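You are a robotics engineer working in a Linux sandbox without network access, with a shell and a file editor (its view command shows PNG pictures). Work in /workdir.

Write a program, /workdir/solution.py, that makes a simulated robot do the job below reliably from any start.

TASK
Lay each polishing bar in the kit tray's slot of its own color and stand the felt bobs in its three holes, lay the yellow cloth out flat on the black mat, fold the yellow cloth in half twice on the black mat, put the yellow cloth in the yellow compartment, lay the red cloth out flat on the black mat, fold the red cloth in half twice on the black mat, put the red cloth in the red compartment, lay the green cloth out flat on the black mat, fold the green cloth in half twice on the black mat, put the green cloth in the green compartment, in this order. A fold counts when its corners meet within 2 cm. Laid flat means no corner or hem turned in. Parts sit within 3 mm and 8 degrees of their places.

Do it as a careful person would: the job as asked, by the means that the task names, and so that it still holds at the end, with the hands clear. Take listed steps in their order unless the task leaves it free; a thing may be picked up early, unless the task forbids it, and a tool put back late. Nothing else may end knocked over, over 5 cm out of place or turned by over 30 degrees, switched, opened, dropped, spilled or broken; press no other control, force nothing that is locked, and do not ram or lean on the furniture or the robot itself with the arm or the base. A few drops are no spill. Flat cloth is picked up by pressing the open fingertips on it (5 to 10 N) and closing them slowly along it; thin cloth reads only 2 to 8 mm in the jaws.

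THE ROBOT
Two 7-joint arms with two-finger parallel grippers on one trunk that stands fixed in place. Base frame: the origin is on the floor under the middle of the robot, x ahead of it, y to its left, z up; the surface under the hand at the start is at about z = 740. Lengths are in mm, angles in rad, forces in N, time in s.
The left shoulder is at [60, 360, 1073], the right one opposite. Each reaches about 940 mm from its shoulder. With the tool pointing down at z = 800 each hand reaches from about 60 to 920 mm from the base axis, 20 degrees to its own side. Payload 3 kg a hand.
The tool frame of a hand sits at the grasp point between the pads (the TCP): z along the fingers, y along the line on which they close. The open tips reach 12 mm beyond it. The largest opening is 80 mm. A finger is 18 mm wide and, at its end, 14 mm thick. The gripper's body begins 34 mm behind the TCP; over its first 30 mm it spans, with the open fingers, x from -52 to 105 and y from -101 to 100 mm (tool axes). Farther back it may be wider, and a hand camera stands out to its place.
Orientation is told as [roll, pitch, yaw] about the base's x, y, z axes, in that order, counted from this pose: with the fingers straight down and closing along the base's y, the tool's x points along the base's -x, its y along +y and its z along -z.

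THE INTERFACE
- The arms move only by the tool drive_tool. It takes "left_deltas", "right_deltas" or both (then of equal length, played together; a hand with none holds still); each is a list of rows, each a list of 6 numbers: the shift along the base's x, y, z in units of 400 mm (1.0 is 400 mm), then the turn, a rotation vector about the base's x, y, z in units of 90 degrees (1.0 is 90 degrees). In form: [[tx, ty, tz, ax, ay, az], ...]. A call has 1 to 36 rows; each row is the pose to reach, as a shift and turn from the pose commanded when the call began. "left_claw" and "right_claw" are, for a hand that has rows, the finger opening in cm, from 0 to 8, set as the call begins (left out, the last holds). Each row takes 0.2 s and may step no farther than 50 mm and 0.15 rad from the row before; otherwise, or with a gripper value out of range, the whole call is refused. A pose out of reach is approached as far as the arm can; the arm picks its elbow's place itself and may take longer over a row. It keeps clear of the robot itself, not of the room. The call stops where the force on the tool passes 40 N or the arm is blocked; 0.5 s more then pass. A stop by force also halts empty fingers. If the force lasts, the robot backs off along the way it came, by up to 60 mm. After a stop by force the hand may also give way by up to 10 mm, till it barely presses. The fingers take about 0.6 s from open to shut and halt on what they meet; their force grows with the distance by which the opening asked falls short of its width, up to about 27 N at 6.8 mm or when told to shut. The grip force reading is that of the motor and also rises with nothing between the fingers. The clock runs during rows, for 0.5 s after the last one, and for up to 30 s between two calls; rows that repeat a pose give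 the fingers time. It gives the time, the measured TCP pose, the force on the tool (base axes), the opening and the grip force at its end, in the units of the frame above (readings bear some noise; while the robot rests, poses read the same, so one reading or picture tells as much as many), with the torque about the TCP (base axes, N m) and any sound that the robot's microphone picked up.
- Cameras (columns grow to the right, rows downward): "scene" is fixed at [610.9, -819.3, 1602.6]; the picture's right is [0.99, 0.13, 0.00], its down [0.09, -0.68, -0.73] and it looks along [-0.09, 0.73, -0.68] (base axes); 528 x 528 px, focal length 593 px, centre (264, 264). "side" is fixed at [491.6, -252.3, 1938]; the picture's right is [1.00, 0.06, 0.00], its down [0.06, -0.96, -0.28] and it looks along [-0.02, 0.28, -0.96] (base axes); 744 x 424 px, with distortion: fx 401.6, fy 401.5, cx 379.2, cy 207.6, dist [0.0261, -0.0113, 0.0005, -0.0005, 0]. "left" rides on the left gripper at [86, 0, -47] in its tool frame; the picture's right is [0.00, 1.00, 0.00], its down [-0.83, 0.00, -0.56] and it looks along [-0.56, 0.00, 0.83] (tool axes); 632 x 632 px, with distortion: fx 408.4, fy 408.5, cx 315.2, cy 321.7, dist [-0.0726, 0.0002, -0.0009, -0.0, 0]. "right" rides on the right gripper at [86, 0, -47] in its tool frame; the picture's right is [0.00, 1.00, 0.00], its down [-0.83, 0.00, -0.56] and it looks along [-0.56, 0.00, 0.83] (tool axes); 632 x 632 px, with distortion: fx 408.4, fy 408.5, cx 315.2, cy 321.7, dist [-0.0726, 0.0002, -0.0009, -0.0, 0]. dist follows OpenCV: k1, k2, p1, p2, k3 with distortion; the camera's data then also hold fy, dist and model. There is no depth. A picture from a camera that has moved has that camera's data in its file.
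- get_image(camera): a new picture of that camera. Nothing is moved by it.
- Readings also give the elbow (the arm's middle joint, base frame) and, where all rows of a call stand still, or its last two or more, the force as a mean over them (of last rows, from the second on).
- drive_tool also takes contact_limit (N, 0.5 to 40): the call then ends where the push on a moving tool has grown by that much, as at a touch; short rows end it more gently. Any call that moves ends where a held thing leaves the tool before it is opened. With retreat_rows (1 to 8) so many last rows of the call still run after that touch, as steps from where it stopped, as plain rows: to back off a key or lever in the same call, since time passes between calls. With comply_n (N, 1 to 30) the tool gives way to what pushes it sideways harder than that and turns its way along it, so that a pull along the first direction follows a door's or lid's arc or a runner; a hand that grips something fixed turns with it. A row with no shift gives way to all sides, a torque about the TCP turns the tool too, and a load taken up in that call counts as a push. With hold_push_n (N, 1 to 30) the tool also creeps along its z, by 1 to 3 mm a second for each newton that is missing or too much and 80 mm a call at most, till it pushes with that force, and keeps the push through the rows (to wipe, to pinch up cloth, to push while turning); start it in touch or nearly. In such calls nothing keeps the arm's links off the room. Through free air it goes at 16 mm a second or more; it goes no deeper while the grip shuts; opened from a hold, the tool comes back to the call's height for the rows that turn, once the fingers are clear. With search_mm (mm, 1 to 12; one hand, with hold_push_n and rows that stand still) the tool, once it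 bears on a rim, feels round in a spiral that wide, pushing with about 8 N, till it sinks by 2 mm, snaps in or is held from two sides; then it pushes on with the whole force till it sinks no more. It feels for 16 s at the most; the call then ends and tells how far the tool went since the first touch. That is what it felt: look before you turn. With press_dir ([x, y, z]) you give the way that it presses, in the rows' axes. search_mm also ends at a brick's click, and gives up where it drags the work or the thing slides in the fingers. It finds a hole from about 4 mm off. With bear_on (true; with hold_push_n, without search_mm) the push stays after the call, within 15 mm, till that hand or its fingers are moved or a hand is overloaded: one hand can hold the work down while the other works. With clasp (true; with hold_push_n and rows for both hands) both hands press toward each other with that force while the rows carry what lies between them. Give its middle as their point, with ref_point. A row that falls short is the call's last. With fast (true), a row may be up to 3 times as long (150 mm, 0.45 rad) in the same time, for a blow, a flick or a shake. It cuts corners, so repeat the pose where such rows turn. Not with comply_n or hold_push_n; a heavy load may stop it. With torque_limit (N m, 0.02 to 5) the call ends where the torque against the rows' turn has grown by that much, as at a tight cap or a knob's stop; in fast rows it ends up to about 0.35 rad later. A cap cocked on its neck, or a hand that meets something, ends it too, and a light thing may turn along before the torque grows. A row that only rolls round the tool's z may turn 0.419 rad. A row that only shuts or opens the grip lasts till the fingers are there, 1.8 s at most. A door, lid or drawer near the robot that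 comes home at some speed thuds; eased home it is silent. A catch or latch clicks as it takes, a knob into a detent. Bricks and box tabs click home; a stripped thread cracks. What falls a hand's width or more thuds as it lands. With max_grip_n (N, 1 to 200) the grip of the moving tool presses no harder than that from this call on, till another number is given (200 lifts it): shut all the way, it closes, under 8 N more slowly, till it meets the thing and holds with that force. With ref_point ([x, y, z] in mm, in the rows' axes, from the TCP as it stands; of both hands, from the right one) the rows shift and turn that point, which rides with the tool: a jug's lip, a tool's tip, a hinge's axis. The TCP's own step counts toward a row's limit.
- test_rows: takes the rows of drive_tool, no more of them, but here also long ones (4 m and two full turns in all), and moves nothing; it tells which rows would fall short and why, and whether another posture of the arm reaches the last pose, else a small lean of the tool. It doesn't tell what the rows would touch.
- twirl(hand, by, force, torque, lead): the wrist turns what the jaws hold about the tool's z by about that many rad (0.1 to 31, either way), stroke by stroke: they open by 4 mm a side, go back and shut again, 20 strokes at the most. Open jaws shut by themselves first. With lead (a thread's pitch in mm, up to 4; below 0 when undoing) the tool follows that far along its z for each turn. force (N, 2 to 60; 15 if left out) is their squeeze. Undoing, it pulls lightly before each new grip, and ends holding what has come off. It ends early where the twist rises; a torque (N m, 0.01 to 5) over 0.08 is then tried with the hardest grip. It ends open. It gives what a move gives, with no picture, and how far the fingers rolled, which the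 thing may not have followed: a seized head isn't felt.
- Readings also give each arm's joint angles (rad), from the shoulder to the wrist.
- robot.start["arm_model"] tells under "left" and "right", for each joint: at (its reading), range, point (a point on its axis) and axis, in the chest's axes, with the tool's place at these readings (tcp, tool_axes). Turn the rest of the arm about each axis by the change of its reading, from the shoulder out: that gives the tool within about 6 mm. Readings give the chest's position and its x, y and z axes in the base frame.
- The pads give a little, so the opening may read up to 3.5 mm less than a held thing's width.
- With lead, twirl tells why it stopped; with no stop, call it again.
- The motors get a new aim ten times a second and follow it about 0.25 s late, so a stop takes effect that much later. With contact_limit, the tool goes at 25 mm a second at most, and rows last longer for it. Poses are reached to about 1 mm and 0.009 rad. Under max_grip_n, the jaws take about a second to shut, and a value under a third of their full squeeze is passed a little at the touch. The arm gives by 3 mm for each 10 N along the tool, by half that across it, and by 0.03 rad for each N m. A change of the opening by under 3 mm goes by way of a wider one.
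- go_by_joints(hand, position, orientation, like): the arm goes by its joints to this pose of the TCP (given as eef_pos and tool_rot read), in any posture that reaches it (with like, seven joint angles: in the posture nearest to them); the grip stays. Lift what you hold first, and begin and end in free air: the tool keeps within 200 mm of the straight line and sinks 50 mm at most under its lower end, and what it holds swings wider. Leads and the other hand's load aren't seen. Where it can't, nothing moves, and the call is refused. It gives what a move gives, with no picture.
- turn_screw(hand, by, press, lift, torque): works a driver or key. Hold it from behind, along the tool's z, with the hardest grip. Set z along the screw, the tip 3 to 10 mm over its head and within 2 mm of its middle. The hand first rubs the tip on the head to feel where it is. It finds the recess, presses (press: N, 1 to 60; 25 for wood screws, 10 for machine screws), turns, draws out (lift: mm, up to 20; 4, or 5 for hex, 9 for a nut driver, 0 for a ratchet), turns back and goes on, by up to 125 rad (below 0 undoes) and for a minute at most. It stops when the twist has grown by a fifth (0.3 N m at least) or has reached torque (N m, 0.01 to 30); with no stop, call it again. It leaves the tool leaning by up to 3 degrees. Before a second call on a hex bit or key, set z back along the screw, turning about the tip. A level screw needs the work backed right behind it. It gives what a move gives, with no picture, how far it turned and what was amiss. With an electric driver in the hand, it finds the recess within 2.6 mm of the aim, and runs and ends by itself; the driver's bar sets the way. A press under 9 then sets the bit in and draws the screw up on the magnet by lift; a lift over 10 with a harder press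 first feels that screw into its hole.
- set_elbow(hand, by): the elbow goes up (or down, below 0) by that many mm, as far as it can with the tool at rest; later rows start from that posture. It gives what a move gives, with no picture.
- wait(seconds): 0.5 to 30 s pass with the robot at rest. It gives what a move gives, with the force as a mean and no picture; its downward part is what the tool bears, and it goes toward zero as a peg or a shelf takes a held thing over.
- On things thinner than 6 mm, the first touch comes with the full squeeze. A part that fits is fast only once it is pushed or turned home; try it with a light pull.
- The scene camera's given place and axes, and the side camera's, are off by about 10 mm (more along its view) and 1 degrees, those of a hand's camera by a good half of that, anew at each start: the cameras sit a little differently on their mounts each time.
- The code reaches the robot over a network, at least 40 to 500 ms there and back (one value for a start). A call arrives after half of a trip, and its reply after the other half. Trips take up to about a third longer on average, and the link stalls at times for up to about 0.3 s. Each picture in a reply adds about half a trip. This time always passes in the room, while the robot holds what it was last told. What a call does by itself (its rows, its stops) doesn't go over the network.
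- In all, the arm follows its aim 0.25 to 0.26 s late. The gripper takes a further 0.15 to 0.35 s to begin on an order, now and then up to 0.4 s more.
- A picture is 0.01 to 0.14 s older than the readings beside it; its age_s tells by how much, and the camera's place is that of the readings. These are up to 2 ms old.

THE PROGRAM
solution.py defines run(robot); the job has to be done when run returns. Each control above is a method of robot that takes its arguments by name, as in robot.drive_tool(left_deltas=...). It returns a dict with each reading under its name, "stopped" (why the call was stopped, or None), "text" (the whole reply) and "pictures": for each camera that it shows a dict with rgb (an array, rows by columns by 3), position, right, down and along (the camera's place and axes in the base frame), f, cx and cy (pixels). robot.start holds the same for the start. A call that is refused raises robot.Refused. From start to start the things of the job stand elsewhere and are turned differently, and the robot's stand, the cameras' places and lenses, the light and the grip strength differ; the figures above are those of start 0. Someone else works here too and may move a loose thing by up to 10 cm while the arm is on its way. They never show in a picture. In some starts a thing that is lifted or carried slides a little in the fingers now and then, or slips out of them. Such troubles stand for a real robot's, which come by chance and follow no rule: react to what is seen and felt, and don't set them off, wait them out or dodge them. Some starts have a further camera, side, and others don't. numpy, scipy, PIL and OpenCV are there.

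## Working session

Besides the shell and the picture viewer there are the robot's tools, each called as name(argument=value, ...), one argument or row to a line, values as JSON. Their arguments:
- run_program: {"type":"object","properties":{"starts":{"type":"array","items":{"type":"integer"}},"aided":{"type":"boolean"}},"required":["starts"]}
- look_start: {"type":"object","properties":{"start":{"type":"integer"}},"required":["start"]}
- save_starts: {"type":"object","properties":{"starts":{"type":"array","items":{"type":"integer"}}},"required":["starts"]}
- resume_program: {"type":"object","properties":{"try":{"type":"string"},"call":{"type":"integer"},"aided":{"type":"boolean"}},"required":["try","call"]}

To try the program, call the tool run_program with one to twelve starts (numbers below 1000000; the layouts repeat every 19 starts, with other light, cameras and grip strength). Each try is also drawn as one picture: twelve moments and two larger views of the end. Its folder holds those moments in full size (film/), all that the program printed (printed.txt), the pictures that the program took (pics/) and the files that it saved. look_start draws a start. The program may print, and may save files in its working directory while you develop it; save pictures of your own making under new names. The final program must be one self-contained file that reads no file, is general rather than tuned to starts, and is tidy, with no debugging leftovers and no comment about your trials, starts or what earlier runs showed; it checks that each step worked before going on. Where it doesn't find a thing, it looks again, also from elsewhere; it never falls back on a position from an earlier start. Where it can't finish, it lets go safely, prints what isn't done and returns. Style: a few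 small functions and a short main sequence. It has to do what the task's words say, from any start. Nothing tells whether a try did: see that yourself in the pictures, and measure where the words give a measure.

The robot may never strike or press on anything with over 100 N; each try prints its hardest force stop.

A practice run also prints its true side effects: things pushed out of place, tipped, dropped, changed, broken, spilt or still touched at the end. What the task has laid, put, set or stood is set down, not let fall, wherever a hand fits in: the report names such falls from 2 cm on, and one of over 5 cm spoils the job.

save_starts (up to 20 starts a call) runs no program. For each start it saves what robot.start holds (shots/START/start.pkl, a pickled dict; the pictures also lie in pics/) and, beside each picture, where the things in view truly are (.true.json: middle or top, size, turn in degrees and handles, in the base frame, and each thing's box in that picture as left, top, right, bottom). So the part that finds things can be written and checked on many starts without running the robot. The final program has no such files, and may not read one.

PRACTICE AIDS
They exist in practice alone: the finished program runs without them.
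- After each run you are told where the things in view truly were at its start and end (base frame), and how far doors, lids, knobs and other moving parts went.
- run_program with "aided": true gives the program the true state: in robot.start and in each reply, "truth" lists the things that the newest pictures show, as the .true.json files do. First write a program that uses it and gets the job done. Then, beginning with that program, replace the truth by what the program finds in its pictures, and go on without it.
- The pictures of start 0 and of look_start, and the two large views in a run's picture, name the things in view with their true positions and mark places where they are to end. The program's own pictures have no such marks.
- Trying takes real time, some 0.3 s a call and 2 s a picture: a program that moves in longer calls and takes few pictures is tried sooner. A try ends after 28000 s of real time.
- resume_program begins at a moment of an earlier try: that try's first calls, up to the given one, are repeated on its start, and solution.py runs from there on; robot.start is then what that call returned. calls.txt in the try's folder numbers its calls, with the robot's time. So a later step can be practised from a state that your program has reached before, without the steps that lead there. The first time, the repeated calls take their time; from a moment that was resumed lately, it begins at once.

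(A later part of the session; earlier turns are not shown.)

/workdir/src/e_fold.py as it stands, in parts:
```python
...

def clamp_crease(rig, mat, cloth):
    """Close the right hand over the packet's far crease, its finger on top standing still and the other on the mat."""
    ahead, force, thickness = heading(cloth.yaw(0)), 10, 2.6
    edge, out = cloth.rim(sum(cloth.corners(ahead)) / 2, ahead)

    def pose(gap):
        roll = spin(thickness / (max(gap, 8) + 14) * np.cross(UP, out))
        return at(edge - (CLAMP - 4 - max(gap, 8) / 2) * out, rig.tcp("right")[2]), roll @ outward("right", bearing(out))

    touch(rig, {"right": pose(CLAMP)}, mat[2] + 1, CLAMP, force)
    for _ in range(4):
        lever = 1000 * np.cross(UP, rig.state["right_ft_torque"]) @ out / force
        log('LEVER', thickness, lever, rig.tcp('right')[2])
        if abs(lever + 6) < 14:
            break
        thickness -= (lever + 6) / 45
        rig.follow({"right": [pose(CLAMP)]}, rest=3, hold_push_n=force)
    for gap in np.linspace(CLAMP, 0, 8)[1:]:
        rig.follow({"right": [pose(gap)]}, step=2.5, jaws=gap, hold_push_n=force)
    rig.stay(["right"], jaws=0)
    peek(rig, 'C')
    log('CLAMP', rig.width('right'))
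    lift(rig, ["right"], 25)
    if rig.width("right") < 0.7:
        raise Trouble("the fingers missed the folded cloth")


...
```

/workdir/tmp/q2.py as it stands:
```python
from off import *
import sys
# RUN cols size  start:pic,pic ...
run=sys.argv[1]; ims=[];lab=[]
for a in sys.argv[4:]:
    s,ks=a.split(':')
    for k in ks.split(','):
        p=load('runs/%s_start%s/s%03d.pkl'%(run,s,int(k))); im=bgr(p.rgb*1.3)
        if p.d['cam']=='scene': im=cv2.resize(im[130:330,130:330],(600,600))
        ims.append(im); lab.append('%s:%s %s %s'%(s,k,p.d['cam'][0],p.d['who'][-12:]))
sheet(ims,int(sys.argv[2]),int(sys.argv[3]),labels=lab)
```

View /workdir/tmp/m1.png

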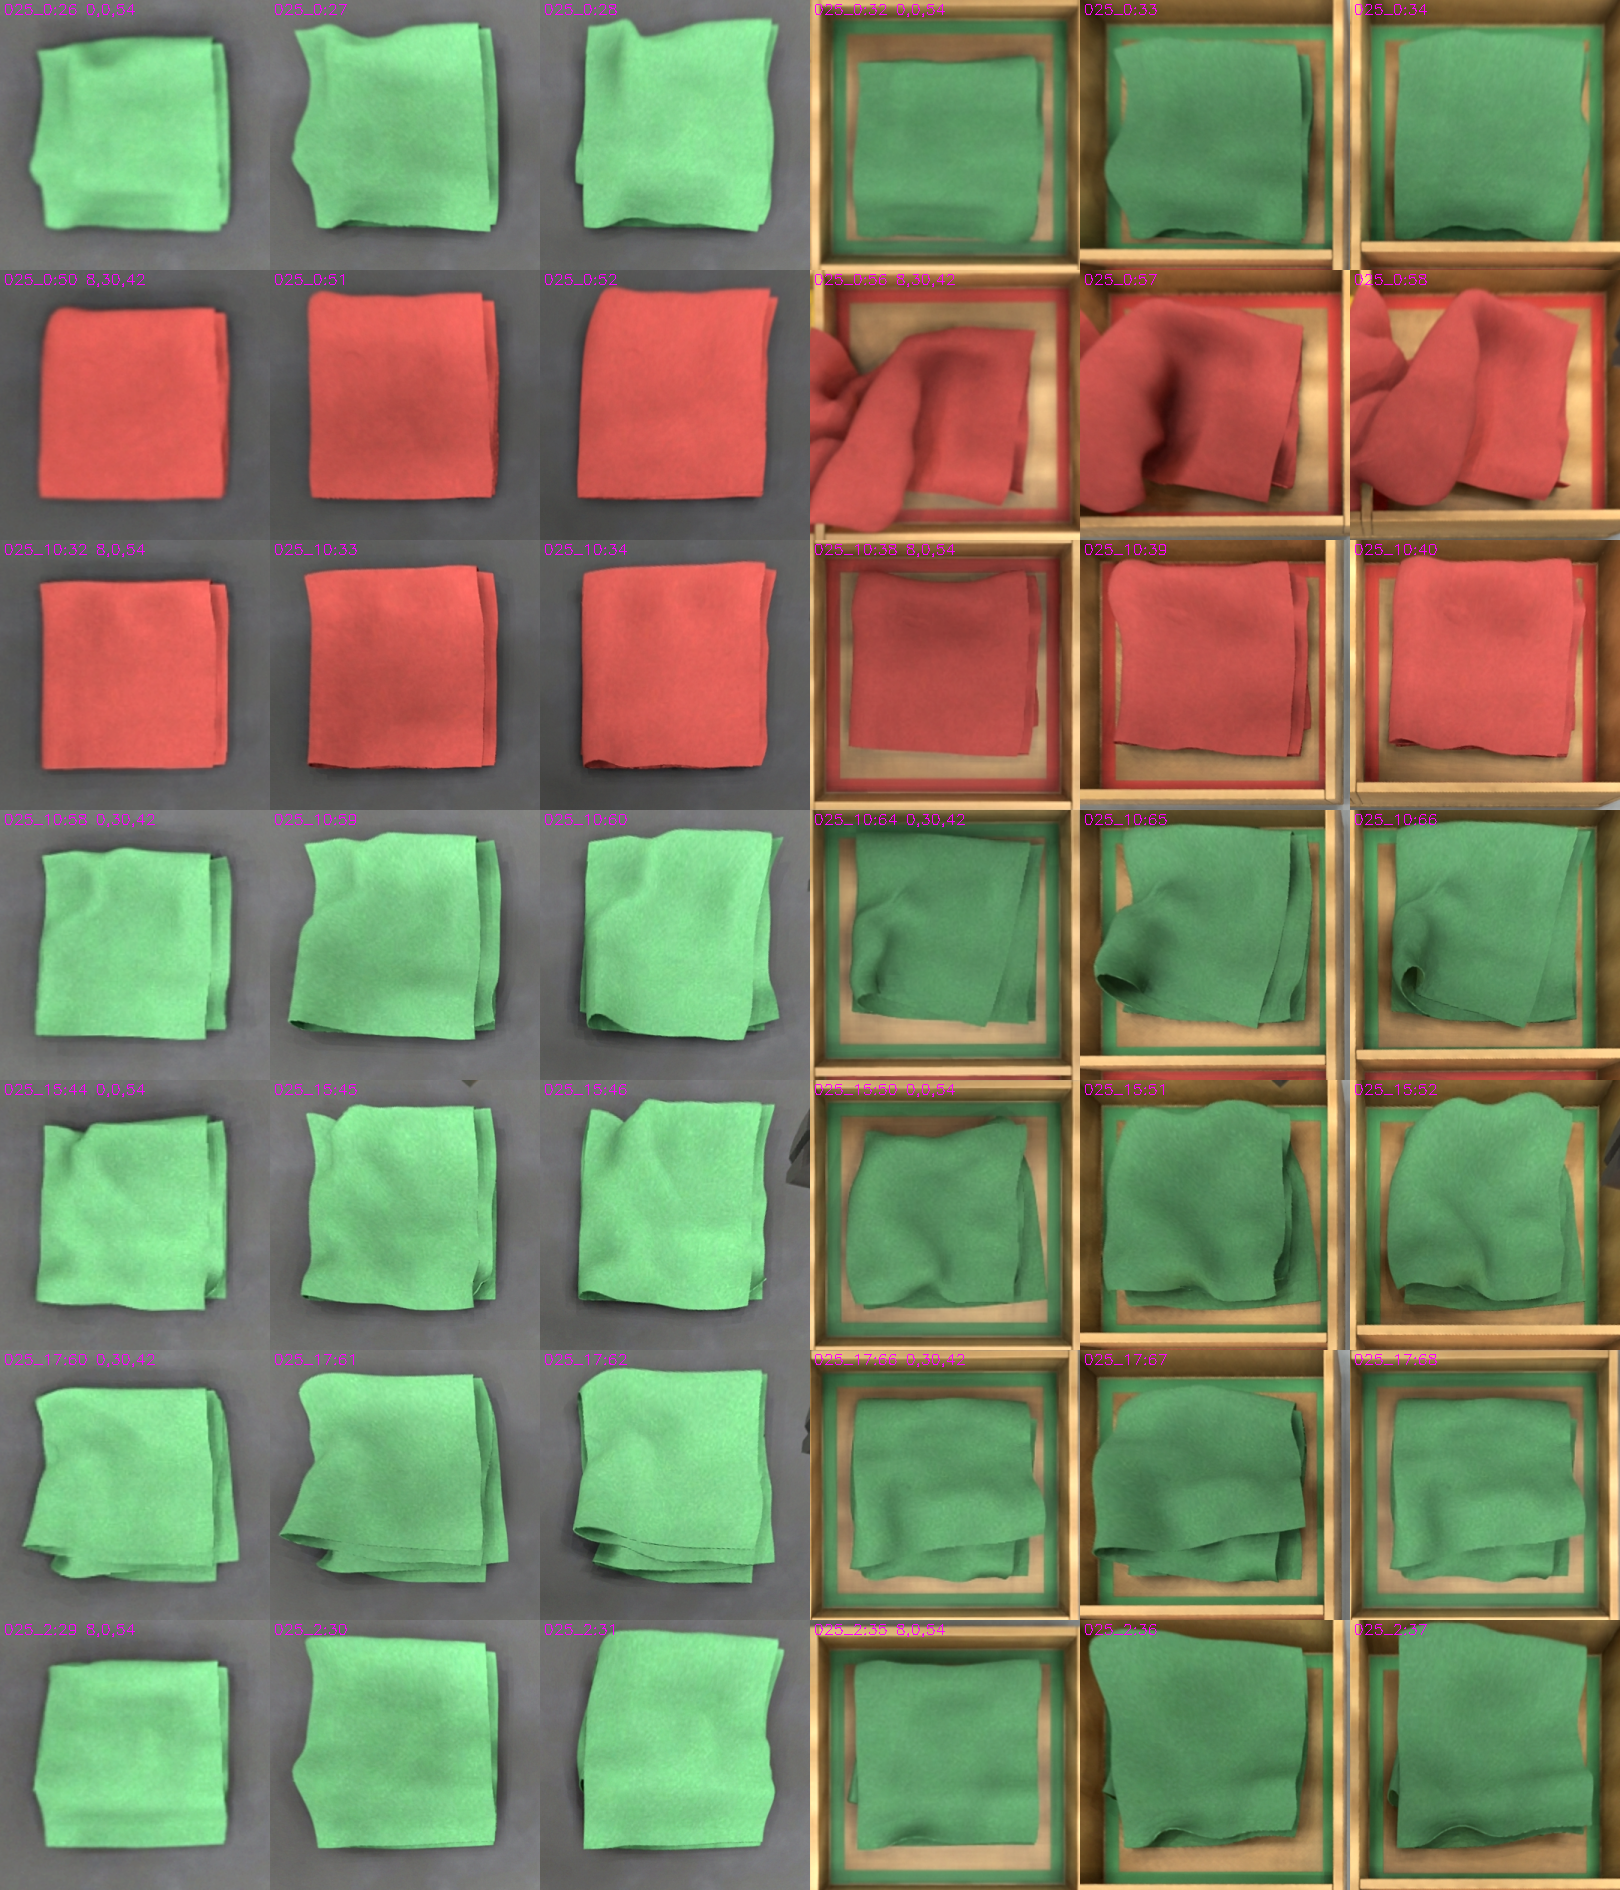

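View /workdir/tmp/m.png

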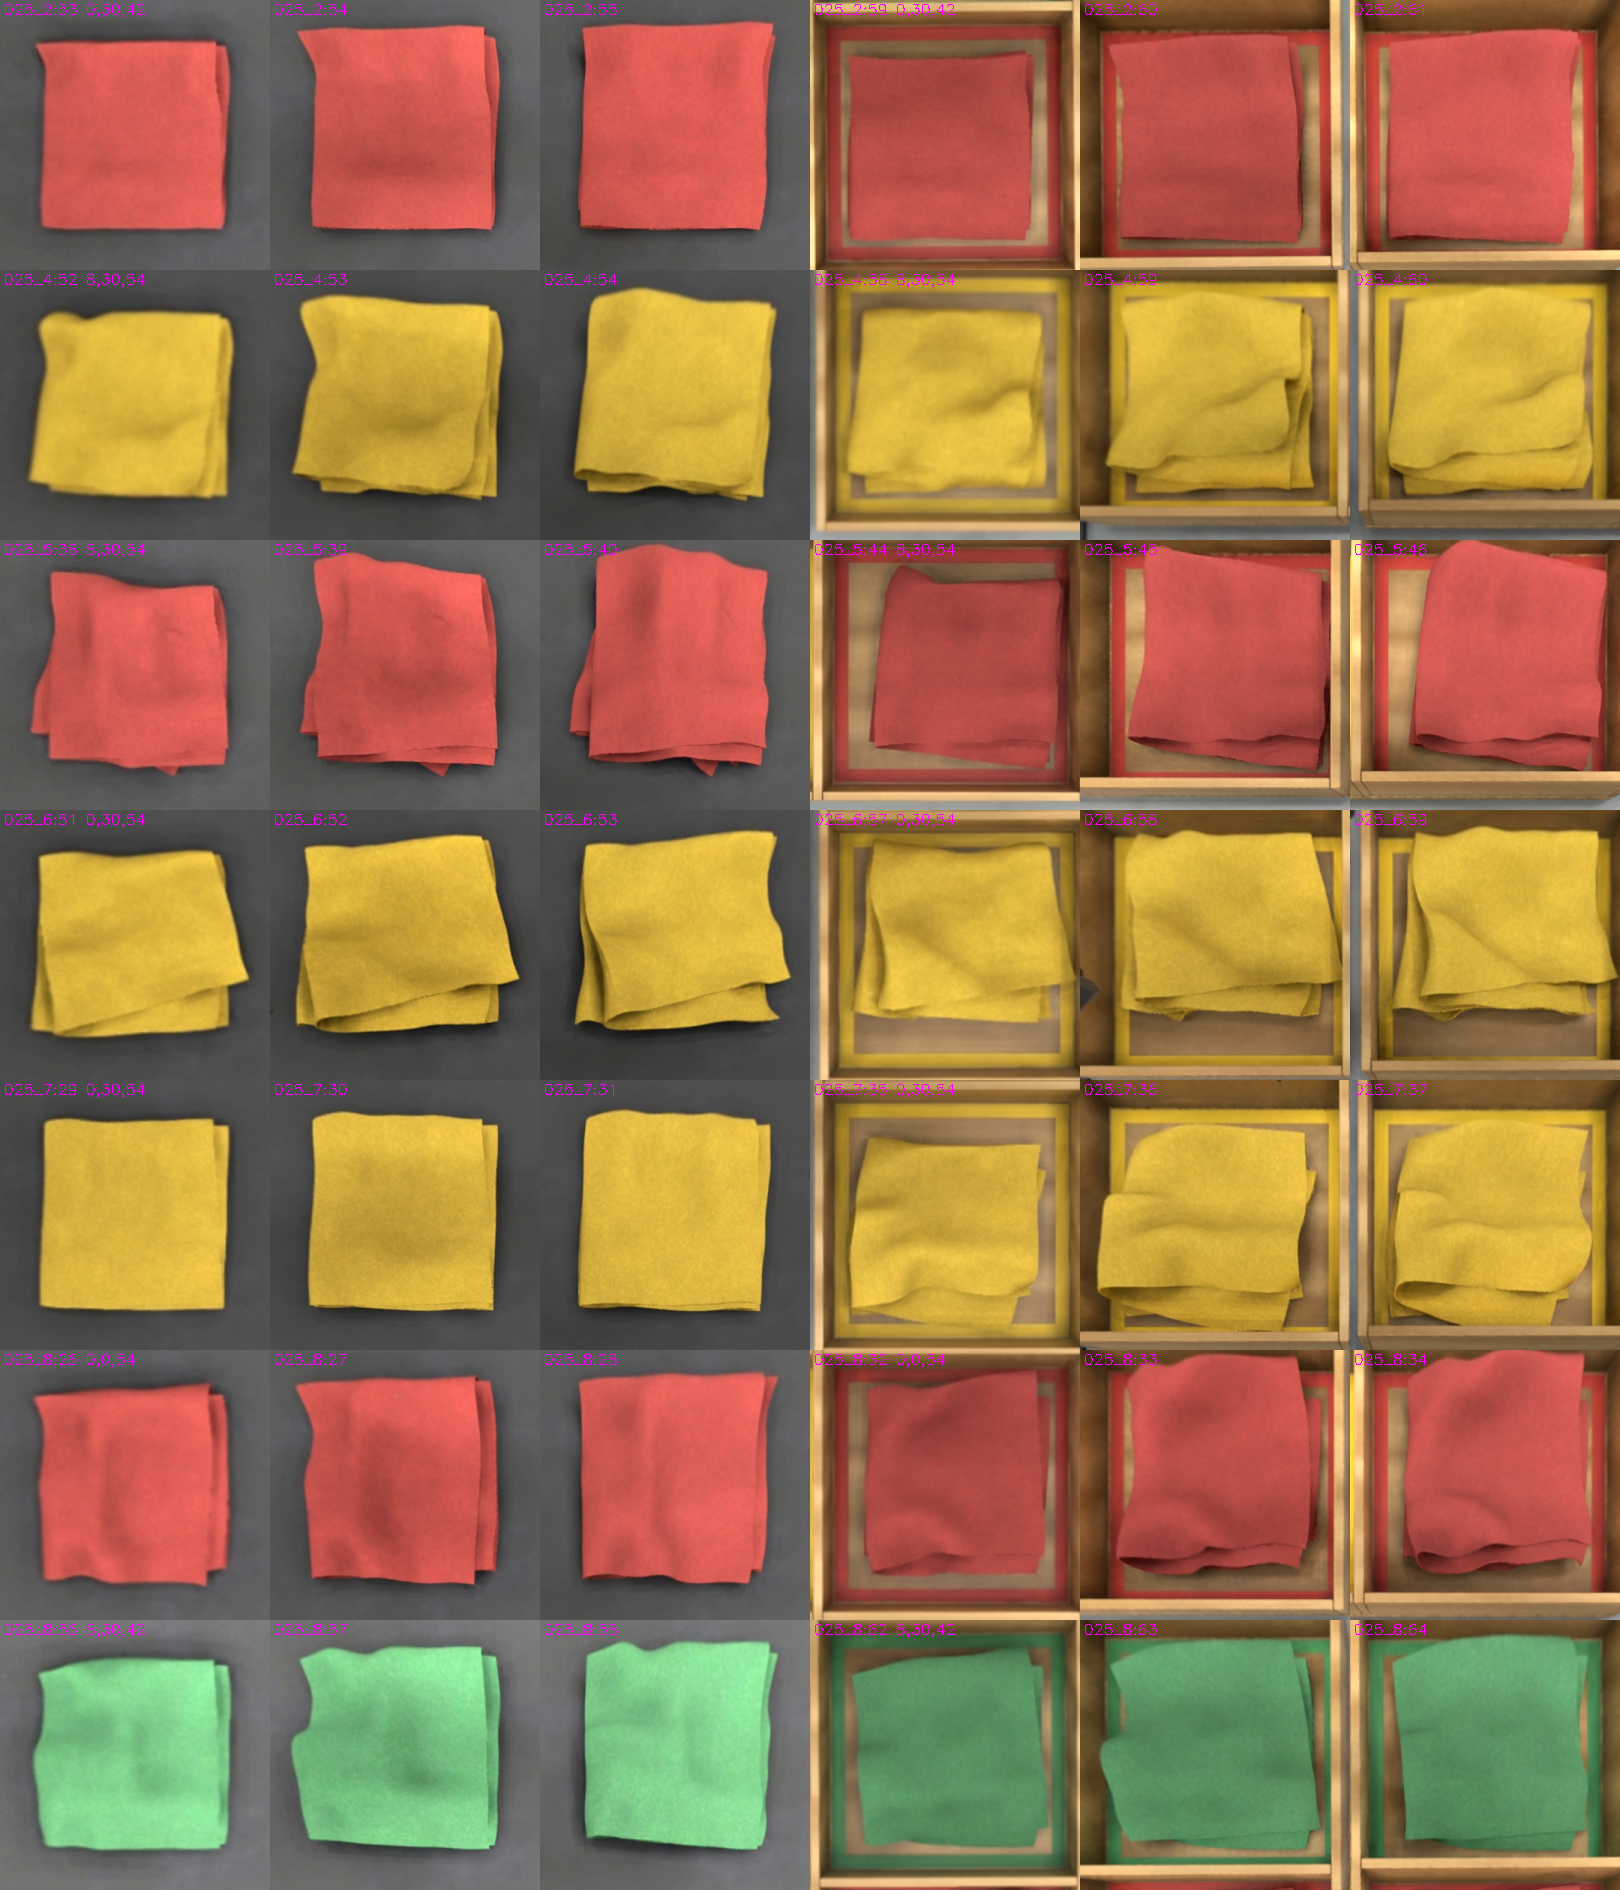

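```bash
cd /workdir; ./py tmp/q2.py 025 6 300 0:30,31,54,55 10:36,37,62,63 15:48,49 2:33,34,57,58 4:56,57 5:42,43 7:33,34 8:30,31,60,61; for a in 0:54 7:33 2:57 4:56; do s=${a%:*}; n=${a#*:}; grep -B11 -A9 "pic $n " runs/025_start$s/log.txt | cut -c1-150 | sed 's/put_away//;s/clamp_crease//'; echo; done
```

```text
LEVER 2.60 19.00 756.70
t594 / n4 r[557.8,141.6,756.6] F[-2,-1,10] w41.8 g0 T[1,7] 
LEVER 2.04 1.00 756.60
t595 / n2 r[555.9,141.6,756.5] F[2,1,7] w36.2 g0 T[3,-1] 
t597 / n2 r[552.5,140.9,756.7] F[1,1,9] w30.0 g0 T[-10,-2] 
t598 / n2 r[550.0,140.8,756.7] F[1,0,12] w21.9 g3 T[-8,-4] 
t600 / n2 r[546.5,140.8,756.6] F[3,1,10] w20.8 g0 T[2,-6] 
t601 / n2 r[543.5,140.3,757.0] F[7,1,10] w13.9 g6 T[4,-7] 
t603 / n2 r[541.0,140.7,757.1] F[5,0,10] w11.9 g20 T[23,0] 
t604 / n1 r[541.1,140.7,757.1] F[4,-2,9] w11.9 g20 T[19,4] 
t604 / n1 r[541.1,140.8,757.1] F[5,-3,11] w11.9 g20 
  pic 54 right //peek
CLAMP 11.90
t606 //lift n2 r[535.6,140.9,774.4] F[0,0,0] w11.5 g19 
t608  n12 r[495.5,141.6,921.3] F[0,0,0] w11.5 g19 
HANGW 11.50
  pic 55 right /peek
t614  n24 r[367.9,-290.3,919.7] F[-1,0,0] w11.5 g19 
t618  n18 r[463.6,-288.8,770.3] F[0,0,-1] w11.5 g19 
t619 /let_go n1 r[463.6,-288.4,770.4] F[0,0,0] w39.6 g0 
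t621 /let_go n6 r[476.8,-288.1,859.0] F[0,0,0] w39.6 g0 

t357 //touch n3 r[552.2,143.9,757.4] F[0,0,0] w54.0 g0 
t359 //touch/press n3 r[552.5,144.1,756.6] F[-2,-4,11] w54.0 g0 T[6,5] 
LEVER 2.60 6.00 756.60
t360 / n2 r[550.7,144.1,756.9] F[4,2,7] w46.4 g1 T[10,-1] 
t361 / n3 r[545.7,143.9,756.6] F[6,3,10] w36.9 g1 T[20,1] 
t363 / n3 r[540.8,143.2,756.9] F[8,0,9] w32.1 g3 T[31,-9] 
t364 / n2 r[538.8,142.6,756.8] F[10,0,9] w24.0 g5 T[36,3] 
t365 / n3 r[529.7,143.2,757.3] F[1,0,1] w15.4 g0 T[2,-1] stopped in row 3 (right hand): the held thing left the tool; the commande
t367 / n1 r[529.4,142.7,757.2] F[-1,-2,8] w7.5 g0 T[9,2] 
t368 / n1 r[530.0,142.8,756.9] F[0,-3,8] w2.8 g18 T[0,3] 
t369 / n1 r[530.0,142.8,756.9] F[0,-3,8] w2.8 g18 
  pic 33 right //peek
CLAMP 2.80
t371 //lift n2 r[529.6,144.1,777.8] F[0,0,0] w2.8 g18 
t374  n11 r[488.9,143.4,911.8] F[0,0,0] w2.8 g18 
HANGW 2.80
  pic 34 right /peek
t378  n18 r[366.0,-120.9,911.3] F[0,1,-1] w2.8 g18 
t382  n17 r[452.7,-122.3,769.3] F[-1,0,0] w2.8 g18 
t384 /let_go n1 r[452.6,-122.3,769.3] F[0,0,-1] w39.5 g0 
t386 /let_go n6 r[465.0,-122.8,860.5] F[0,0,0] w39.5 g0 

t627 //touch n3 r[556.2,148.1,758.9] F[0,0,1] w42.2 g0 
t628 //touch/press n3 r[556.6,148.5,756.7] F[-2,-3,10] w41.9 g0 T[6,9] 
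LEVER 2.60 6.00 756.70
t630 / n2 r[555.2,149.5,756.8] F[1,-1,10] w36.3 g1 T[23,6] 
t632 / n2 r[551.0,148.5,756.7] F[2,-2,10] w28.6 g1 T[8,-2] 
t633 / n2 r[549.4,148.2,756.9] F[2,0,10] w23.2 g2 T[21,1] 
t635 / n2 r[545.5,148.0,757.4] F[4,-2,11] w17.2 g2 T[26,7] 
t636 / n2 r[542.7,149.0,757.3] F[0,-1,2] w11.8 g0 T[-5,-2] stopped in row 2 (right hand): the held thing left the tool; the comman
t638 / n2 r[542.6,148.8,757.1] F[2,-1,8] w6.3 g4 T[11,7] 
t639 / n2 r[541.6,148.3,757.0] F[6,-1,10] w3.0 g42 T[13,4] 
t640 / n1 r[541.6,148.3,757.0] F[5,-2,9] w3.0 g42 
  pic 57 right //peek
CLAMP 3.00
t641 //lift n2 r[537.4,147.9,775.9] F[0,0,0] w3.0 g42 
t644  n12 r[496.7,148.8,920.8] F[0,0,0] w3.0 g42 
HANGW 3.00
  pic 58 right /peek
t650  n25 r[366.4,-288.3,921.0] F[-1,0,-1] w3.0 g41 
t654  n18 r[464.7,-288.1,771.7] F[-1,0,0] w3.0 g42 
t655 /let_go n1 r[464.7,-288.2,771.7] F[0,0,1] w39.8 g0 
t658 /let_go n6 r[477.5,-286.8,861.5] F[0,0,0] w39.8 g0 

t656 //touch n2 r[550.6,152.4,757.7] F[0,0,0] w53.7 g0 
t658 //touch/press n3 r[550.8,152.4,756.6] F[-5,-4,12] w53.3 g0 T[6,8] 
LEVER 2.60 6.00 756.60
t659 / n2 r[549.8,152.4,756.7] F[3,0,7] w47.1 g1 T[16,1] 
t661 / n3 r[543.9,152.8,756.8] F[2,-2,11] w39.1 g2 T[25,0] 
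t662 / n2 r[541.0,152.6,756.8] F[5,-2,11] w30.9 g3 T[29,3] 
t663 / n3 r[539.8,152.6,757.4] F[0,0,1] w21.0 g1 T[1,3] stopped in row 2 (right hand): the held thing left the tool; the commanded
t666 / n4 r[535.1,152.0,757.2] F[1,0,3] w15.8 g0 T[2,-1] stopped in row 4 (right hand): the held thing left the tool; the commande
t668 / n3 r[532.1,152.1,757.6] F[7,-2,8] w13.3 g13 T[27,7] 
t669 / n2 r[528.3,152.4,757.7] F[7,-3,8] w12.5 g22 T[25,5] 
t670 / n1 r[528.3,152.4,757.7] F[8,-3,8] w12.5 g21 
  pic 56 right //peek
CLAMP 12.50
t671 //lift n2 r[523.2,153.4,777.1] F[0,-1,0] w2.5 g13 
t674  n11 r[484.4,152.7,911.5] F[0,0,0] w2.5 g13 
HANGW 2.50
  pic 57 right /peek
t678  n18 r[365.9,-122.2,909.8] F[0,0,0] w2.5 g13 
t682  n17 r[452.8,-121.5,770.6] F[-1,0,2] w2.6 g13 
t683 /let_go n1 r[453.2,-121.6,769.4] F[0,0,0] w39.8 g0 
t685 /let_go n6 r[464.8,-123.1,859.5] F[-1,0,0] w39.8 g0 
```

View /workdir/tmp/m.png

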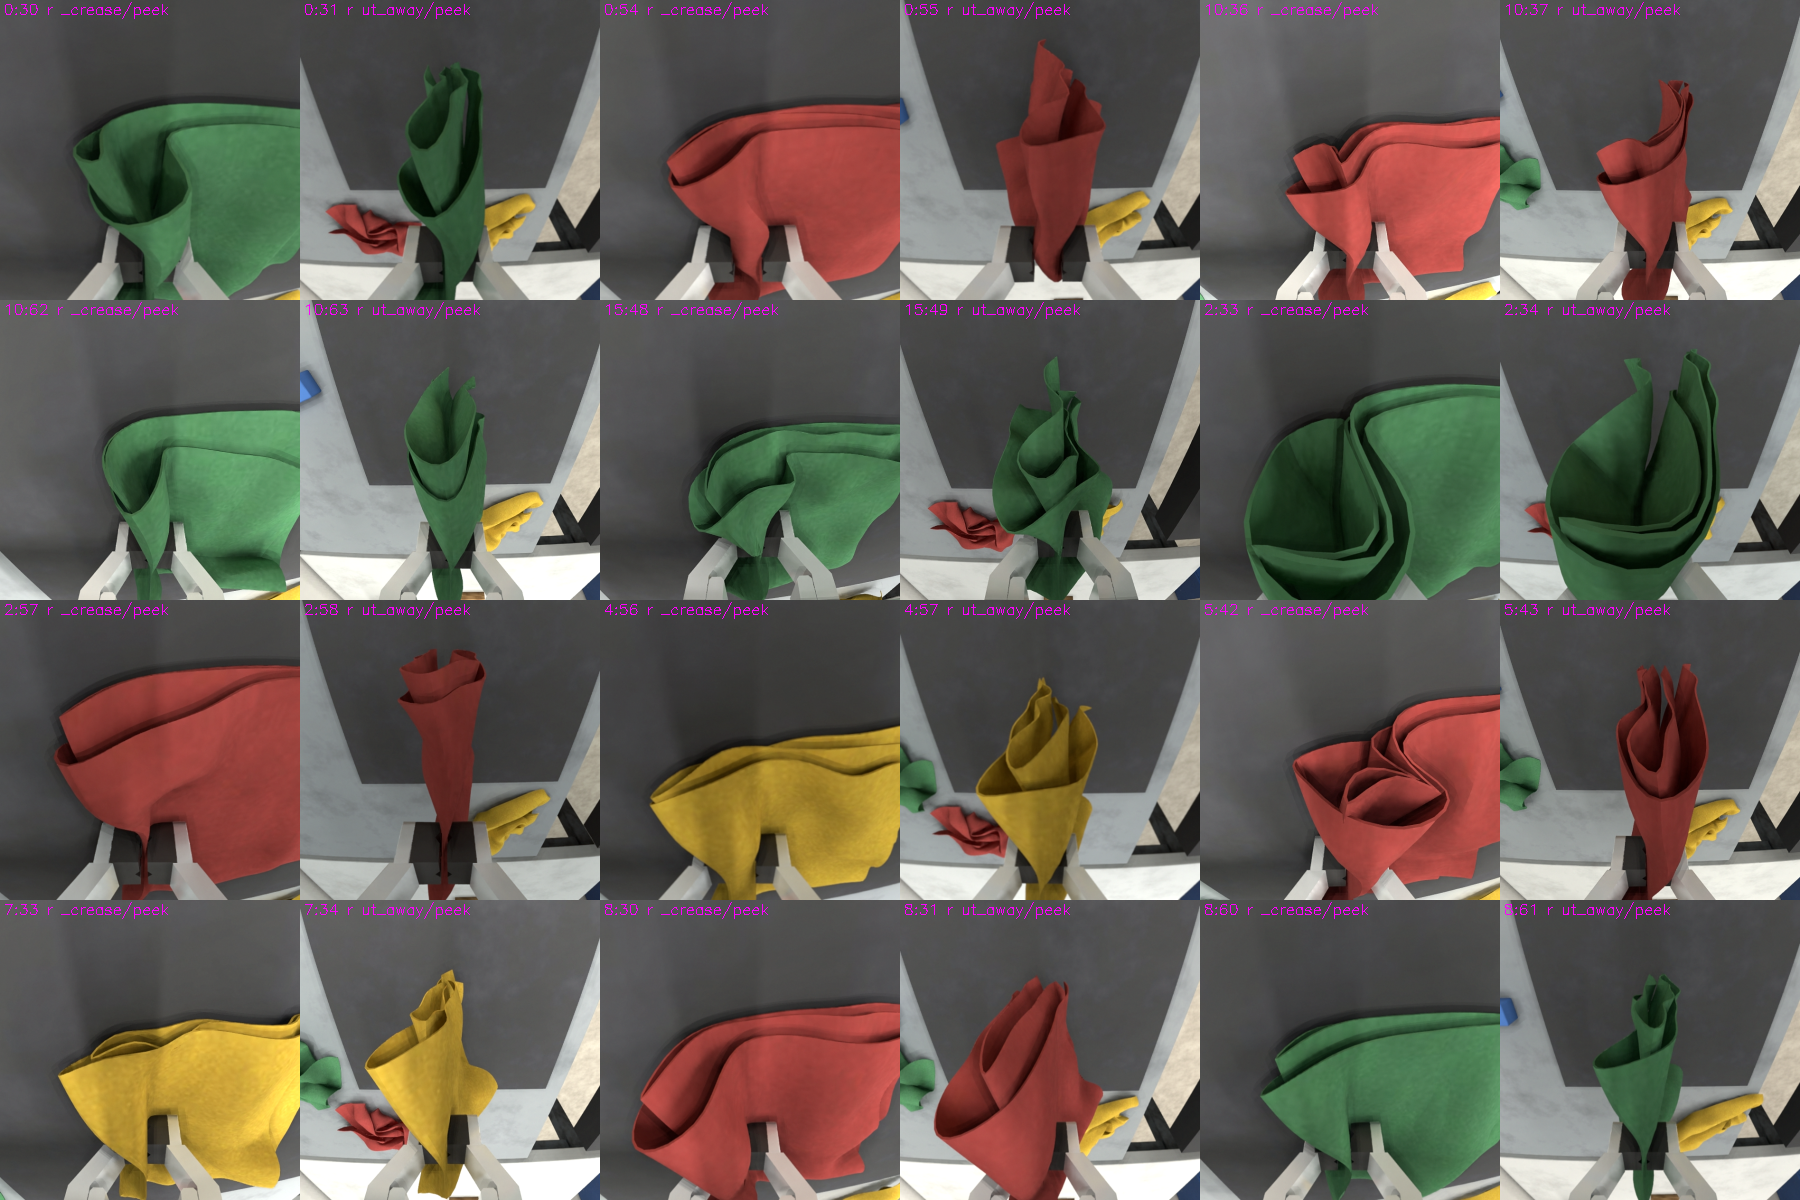

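```bash
cd /workdir && cat build.sh && wc -l src/*.py && cat src/a_core.py
```

```text
#!/bin/bash
# build.sh EXPERIMENT.py -> solution.py with dev helpers;  build.sh -> final
cd /workdir
if [ -z "$1" ]; then cat src/[a-z]_*.py > solution.py; else cat src/[a-y]_*.py dev.py "$1" > solution.py; fi
python3 -m py_compile solution.py && wc -l solution.py
  286 src/a_core.py
   93 src/b_mat.py
  309 src/c_parts.py
  401 src/d_spread.py
  136 src/e_fold.py
   43 src/f_steps.py
   23 src/z_main.py
 1291 total
"""Pack a polishing kit: bars into slots, bobs into holes, three cloths spread, folded and put away."""
from collections import namedtuple
from itertools import combinations, product

import cv2
import numpy as np
from scipy.ndimage import gaussian_filter1d, map_coordinates
from scipy.optimize import least_squares
from scipy.signal import find_peaks
from scipy.spatial.distance import cdist
from scipy.spatial.transform import Rotation
from scipy.stats import siegelslopes

PI = np.pi
HANDS = ("left", "right")
SIDE = {"left": 1, "right": -1}
OTHER = {"left": "right", "right": "left"}
UP = np.array([0.0, 0.0, 1.0])
TIP = 12.0  # the fingertips reach this far beyond the TCP
COLOURS = {  # ranges of hue and saturation
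    "white": (-120, 240, 0.0, 0.24), "blue": (200, 235, 0.3, 1.0), "brown": (11, 26, 0.35, 1.0),
    "yellow": (38.5, 66, 0.58, 1.0), "red": (-25, 10.5, 0.35, 1.0), "green": (100, 160, 0.22, 1.0),
}


class Trouble(Exception):
    """A step did not work."""


# ---------------------------------------------------------------- geometry

def vec(*values):
    return np.array(values, float)


def at(point, z):
    return vec(point[0], point[1], z)


def norm(v):
    return float(np.linalg.norm(v))


def unit(v):
    return v / max(norm(v), 1e-9)


def heading(angle):
    return vec(np.cos(angle), np.sin(angle), 0)


def bearing(v):
    return float(np.arctan2(v[1], v[0]))


def wrap(angle, period=2 * PI, about=0.0):
    return (angle - about + period / 2) % period - period / 2 + about


def spin(rotvec):
    return Rotation.from_rotvec(rotvec).as_matrix()


def tool(yaw=0.0, pitch=0.0, roll=0.0):
    """Tool axes as columns; with no angles the fingers point down and close along y."""
    return Rotation.from_euler("xyz", [roll, pitch, yaw]).as_matrix() @ np.diag([-1.0, 1.0, -1.0])


def outward(hand, turn=0.0, pitch=0.0):
    """Tool axes with the camera on the hand's own side; pitch -pi/2 points it at the other hand."""
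    return tool(-SIDE[hand] * PI / 2 + turn, pitch)


# ---------------------------------------------------------------- pictures

class Picture:
    """A hand camera's picture with its corrected pose and neutral colours."""

    def __init__(self, data, place, mount, gains):
        self.rgb = data["rgb"].astype(np.float32) * gains.astype(np.float32)
        self.lens = np.array([[data["f"], 0, data["cx"]], [0, data.get("fy", data["f"]), data["cy"]], [0, 0, 1.0]])
        self.dist = np.array(data.get("dist", np.zeros(5)), float)
        axes = np.column_stack([data["right"], data["down"], data["along"]])
        self.given = place, Rotation.from_matrix(axes).as_matrix()
        self.remount(mount)

    def remount(self, mount):
        self.eye = self.given[0] + self.given[1] @ mount[:3]
        self.axes = self.given[1] @ spin(mount[3:])

    def project(self, points):
        local = (np.asarray(points, float) - self.eye) @ self.axes
        depth = np.maximum(local[..., 2], 1e-3)
        x, y = np.clip(local[..., 0] / depth, -1.5, 1.5), np.clip(local[..., 1] / depth, -1.5, 1.5)
        k1, k2, p1, p2, k3 = self.dist
        r2 = x * x + y * y
        radial = 1 + r2 * (k1 + r2 * (k2 + r2 * k3))
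        u = x * radial + 2 * p1 * x * y + p2 * (r2 + 2 * x * x)
        v = y * radial + 2 * p2 * x * y + p1 * (r2 + 2 * y * y)
        return np.stack([u, v], -1) * np.diag(self.lens)[:2] + self.lens[:2, 2]

    def rays(self, pixels):
        flat = cv2.undistortPoints(np.asarray(pixels, float).reshape(-1, 1, 2), self.lens, self.dist)[:, 0]
        rays = np.column_stack([flat, np.ones(len(flat))]) @ self.axes.T
        return rays / np.linalg.norm(rays, axis=1, keepdims=True)

    def on_plane(self, pixels, z):
        rays = self.rays(pixels)
        return self.eye + rays * ((z - self.eye[2]) / rays[:, 2])[:, None]

    def sees(self, points, margin=2):
        pixels = self.project(points)
        return np.all((pixels > margin) & (pixels < vec(*self.rgb.shape[1::-1]) - 1 - margin), axis=-1)

    def sample(self, points):
        """Colours at a grid of points; black where the picture does not reach."""
        pixels = self.project(points).astype(np.float32)
        return cv2.remap(self.rgb, pixels[..., 0], pixels[..., 1], cv2.INTER_LINEAR)


class Plan:
    """A picture redrawn as seen from above, for things at the height of middle; rows run along x."""

    def __init__(self, picture, middle, reach, cell=1.0):
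        self.corner, self.cell = middle - vec(reach, reach, 0), cell
        steps = np.arange(0, 2 * reach, cell)
        self.points = self.corner + np.stack(np.meshgrid(steps, steps, [0.0], indexing="ij"), -1)[:, :, 0]
        self.rgb = picture.sample(self.points)
        self.seen = picture.sees(self.points)

    def place(self, pixels):
        """Base coordinates of (column, row) pixels."""
        pixels = np.asarray(pixels, float)
        return self.corner + self.cell * np.stack([pixels[..., 1], pixels[..., 0], 0 * pixels[..., 0]], -1)


def coloured(rgb, colour):
    """Brightness where the picture has this colour, zero elsewhere."""
    hue, saturation, value = cv2.split(cv2.cvtColor(cv2.GaussianBlur(rgb, (0, 0), 0.8), cv2.COLOR_RGB2HSV))
    hue = wrap(hue, 360, 60)
    first, last, palest, deepest = COLOURS[colour]
    return value * ((first <= hue) & (hue <= last) & (palest <= saturation) & (saturation <= deepest) & (value > 14))


def patches(mask, least=20):
    """The connected parts of a mask, largest first."""
    count, labels, stats, _ = cv2.connectedComponentsWithStats(mask.astype(np.uint8))
    order = sorted(range(1, count), key=lambda i: -stats[i, cv2.CC_STAT_AREA])
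    return [labels == i for i in order if stats[i, cv2.CC_STAT_AREA] >= least]


def outline(mask):
    contours, _ = cv2.findContours(mask.astype(np.uint8), cv2.RETR_EXTERNAL, cv2.CHAIN_APPROX_NONE)
    return max(contours, key=len)[:, 0].astype(float)


def grown(mask, size):
    return cv2.dilate(mask.astype(np.uint8), cv2.getStructuringElement(cv2.MORPH_ELLIPSE, (size | 1, size | 1))) > 0


def opened(mask, size):
    return grown(~grown(~mask, size), size)


def box_round(points):
    """Middle, length, width and bearing of the smallest rectangle round points on a level."""
    (x, y), (a, b), degrees = cv2.minAreaRect(points[:, :2].astype(np.float32))
    return vec(x, y, points[0, 2]), max(a, b), min(a, b), wrap(np.radians(degrees + (a < b) * 90), PI)


def faces(plan, colour, length, width, slack):
    """Middle and bearing of each evenly lit face of this colour and size, brightest first."""
    light, found = coloured(plan.rgb, colour), []
    peaks = cv2.GaussianBlur(light, (0, 0), 2.5 / plan.cell)
    for _ in range(25):
        spot = np.unravel_index(peaks.argmax(), peaks.shape)
        if peaks[spot] < 45:
            break
        for share in (0.88, 0.8):
            labels = cv2.connectedComponents(opened(light > share * peaks[spot], 5).astype(np.uint8))[1]
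            face = (labels == labels[spot]) & (labels > 0)
            if face.any():
                middle, long, short, yaw = box_round(plan.place(outline(face)))
                full = face.sum() * plan.cell ** 2 > 0.7 * long * short
                if full and max(abs(long - length), abs(short - width)) < slack:
                    found.append((middle, yaw))
                    break
        face[spot] = True
        peaks[grown(face, int(12 / plan.cell))] = 0
    return found


def meeting(eyes, rays):
    """The point nearest to all the rays, and its greatest distance from one of them."""
    across = [np.eye(3) - np.outer(ray, ray) for ray in rays]
    point = np.linalg.lstsq(sum(across), sum(a @ eye for a, eye in zip(across, eyes)), rcond=None)[0]
    return point, max(norm(a @ (point - eye)) for a, eye in zip(across, eyes))


# ---------------------------------------------------------------- the robot

class Rig:
    """The robot, driven by poses in the base frame, with calibrated hand cameras."""

    def __init__(self, robot):
        self.robot, self.state = robot, robot.start
        self.mount = {hand: np.zeros(6) for hand in HANDS}
        self.gains = {hand: np.ones(3) for hand in HANDS}
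        self.camera, self.tray = {}, None
        for hand in HANDS:
            data, axes = robot.start["pictures"][hand], self.axes(hand)
            self.camera[hand] = (data["position"] - self.tcp(hand)) @ axes, data["along"] @ axes

    def tcp(self, hand):
        return vec(*self.state[hand + "_eef_pos"])

    def axes(self, hand):
        return tool(*self.state[hand + "_tool_rot"][::-1])

    def width(self, hand):
        return self.state[hand + "_width"]

    def look(self, hand):
        place = self.tcp(hand) + self.axes(hand) @ self.camera[hand][0]
        return Picture(self.robot.get_image(camera=hand)["pictures"][hand], place, self.mount[hand], self.gains[hand])

    def viewpoint(self, hand, target, distance, axes):
        """The tool pose from which the hand's camera looks at target."""
        place, along = self.camera[hand]
        return target - axes @ (place + distance * along), axes

    def drive(self, rows, jaws=None, **options):
        """One call with rows of (shift in mm, turn in rad); tells why it was stopped, if it was."""
        for hand, steps in rows.items():
            options[hand + "_deltas"] = (np.array(steps, float) / np.repeat([400, PI / 2], 3)).tolist()
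            if jaws is not None:
                options[hand + "_claw"] = jaws / 10
        try:
            self.state = self.robot.drive_tool(**options)
        except self.robot.Refused as refusal:
            raise Trouble(f"a move was refused: {refusal}") from refusal
        return self.state["stopped"]

    def stay(self, hands, rows=1, **options):
        return self.drive({hand: np.zeros((rows, 6)) for hand in hands}, **options)

    def follow(self, ways, step=45.0, ease=False, rest=0, **options):
        """Take each hand through its (point, axes) stations in step with the other; axes may be None."""
        paths = self.interpolate(ways, step, ease, rest)
        bases = {hand: (self.tcp(hand), self.axes(hand)) for hand in ways}
        for first in range(0, max(map(len, paths.values())), 36):
            parts = {hand: path[first:first + 36] for hand, path in paths.items()}
            rows = {hand: [[*(point - bases[hand][0]), *Rotation.from_matrix(axes @ bases[hand][1].T).as_rotvec()]
                           for point, axes in part] for hand, part in parts.items()}
            if self.drive(rows, **options):
                break
            bases = {hand: part[-1] for hand, part in parts.items()}
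        return self.state["stopped"]

    def interpolate(self, ways, step, ease, rest):
        count, legs = max(map(len, ways.values())), {}
        for hand, way in ways.items():
            point, axes, legs[hand] = self.tcp(hand), self.axes(hand), []
            for goal, goal_axes in list(way) + [way[-1]] * (count - len(way)):
                goal_axes = axes if goal_axes is None else goal_axes
                legs[hand].append((point, axes, goal - point, Rotation.from_matrix(goal_axes @ axes.T).as_rotvec()))
                point, axes = goal, goal_axes
        cost = np.max([[max(norm(leg[2]) / step, norm(leg[3]) / 0.14, 1e-6) for leg in legs[hand]] for hand in ways], 0)
        ticks = np.arange(int(np.ceil(cost.sum())) + 4 * ease)
        speed = np.minimum(np.minimum(ticks + 1, len(ticks) - ticks), 5 if ease else 1)
        progress = np.interp(np.cumsum(speed) / speed.sum() * cost.sum(), np.r_[0, np.cumsum(cost)], range(count + 1))
        paths = {hand: [] for hand in ways}
        for part in np.r_[progress, [count] * rest]:
            index = min(int(part), count - 1)
            for hand in ways:
                point, axes, shift, turn = legs[hand][index]
                paths[hand].append((point + (part - index) * shift, spin((part - index) * turn) @ axes))
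        return paths

    def move(self, ways, **options):
        """Like follow, for free air: being stopped is trouble."""
        if self.follow(ways, **options):
            raise Trouble(self.state["stopped"])

    def go(self, hand, point, axes=None, **options):
        self.move({hand: [(point, axes)]}, **options)
```

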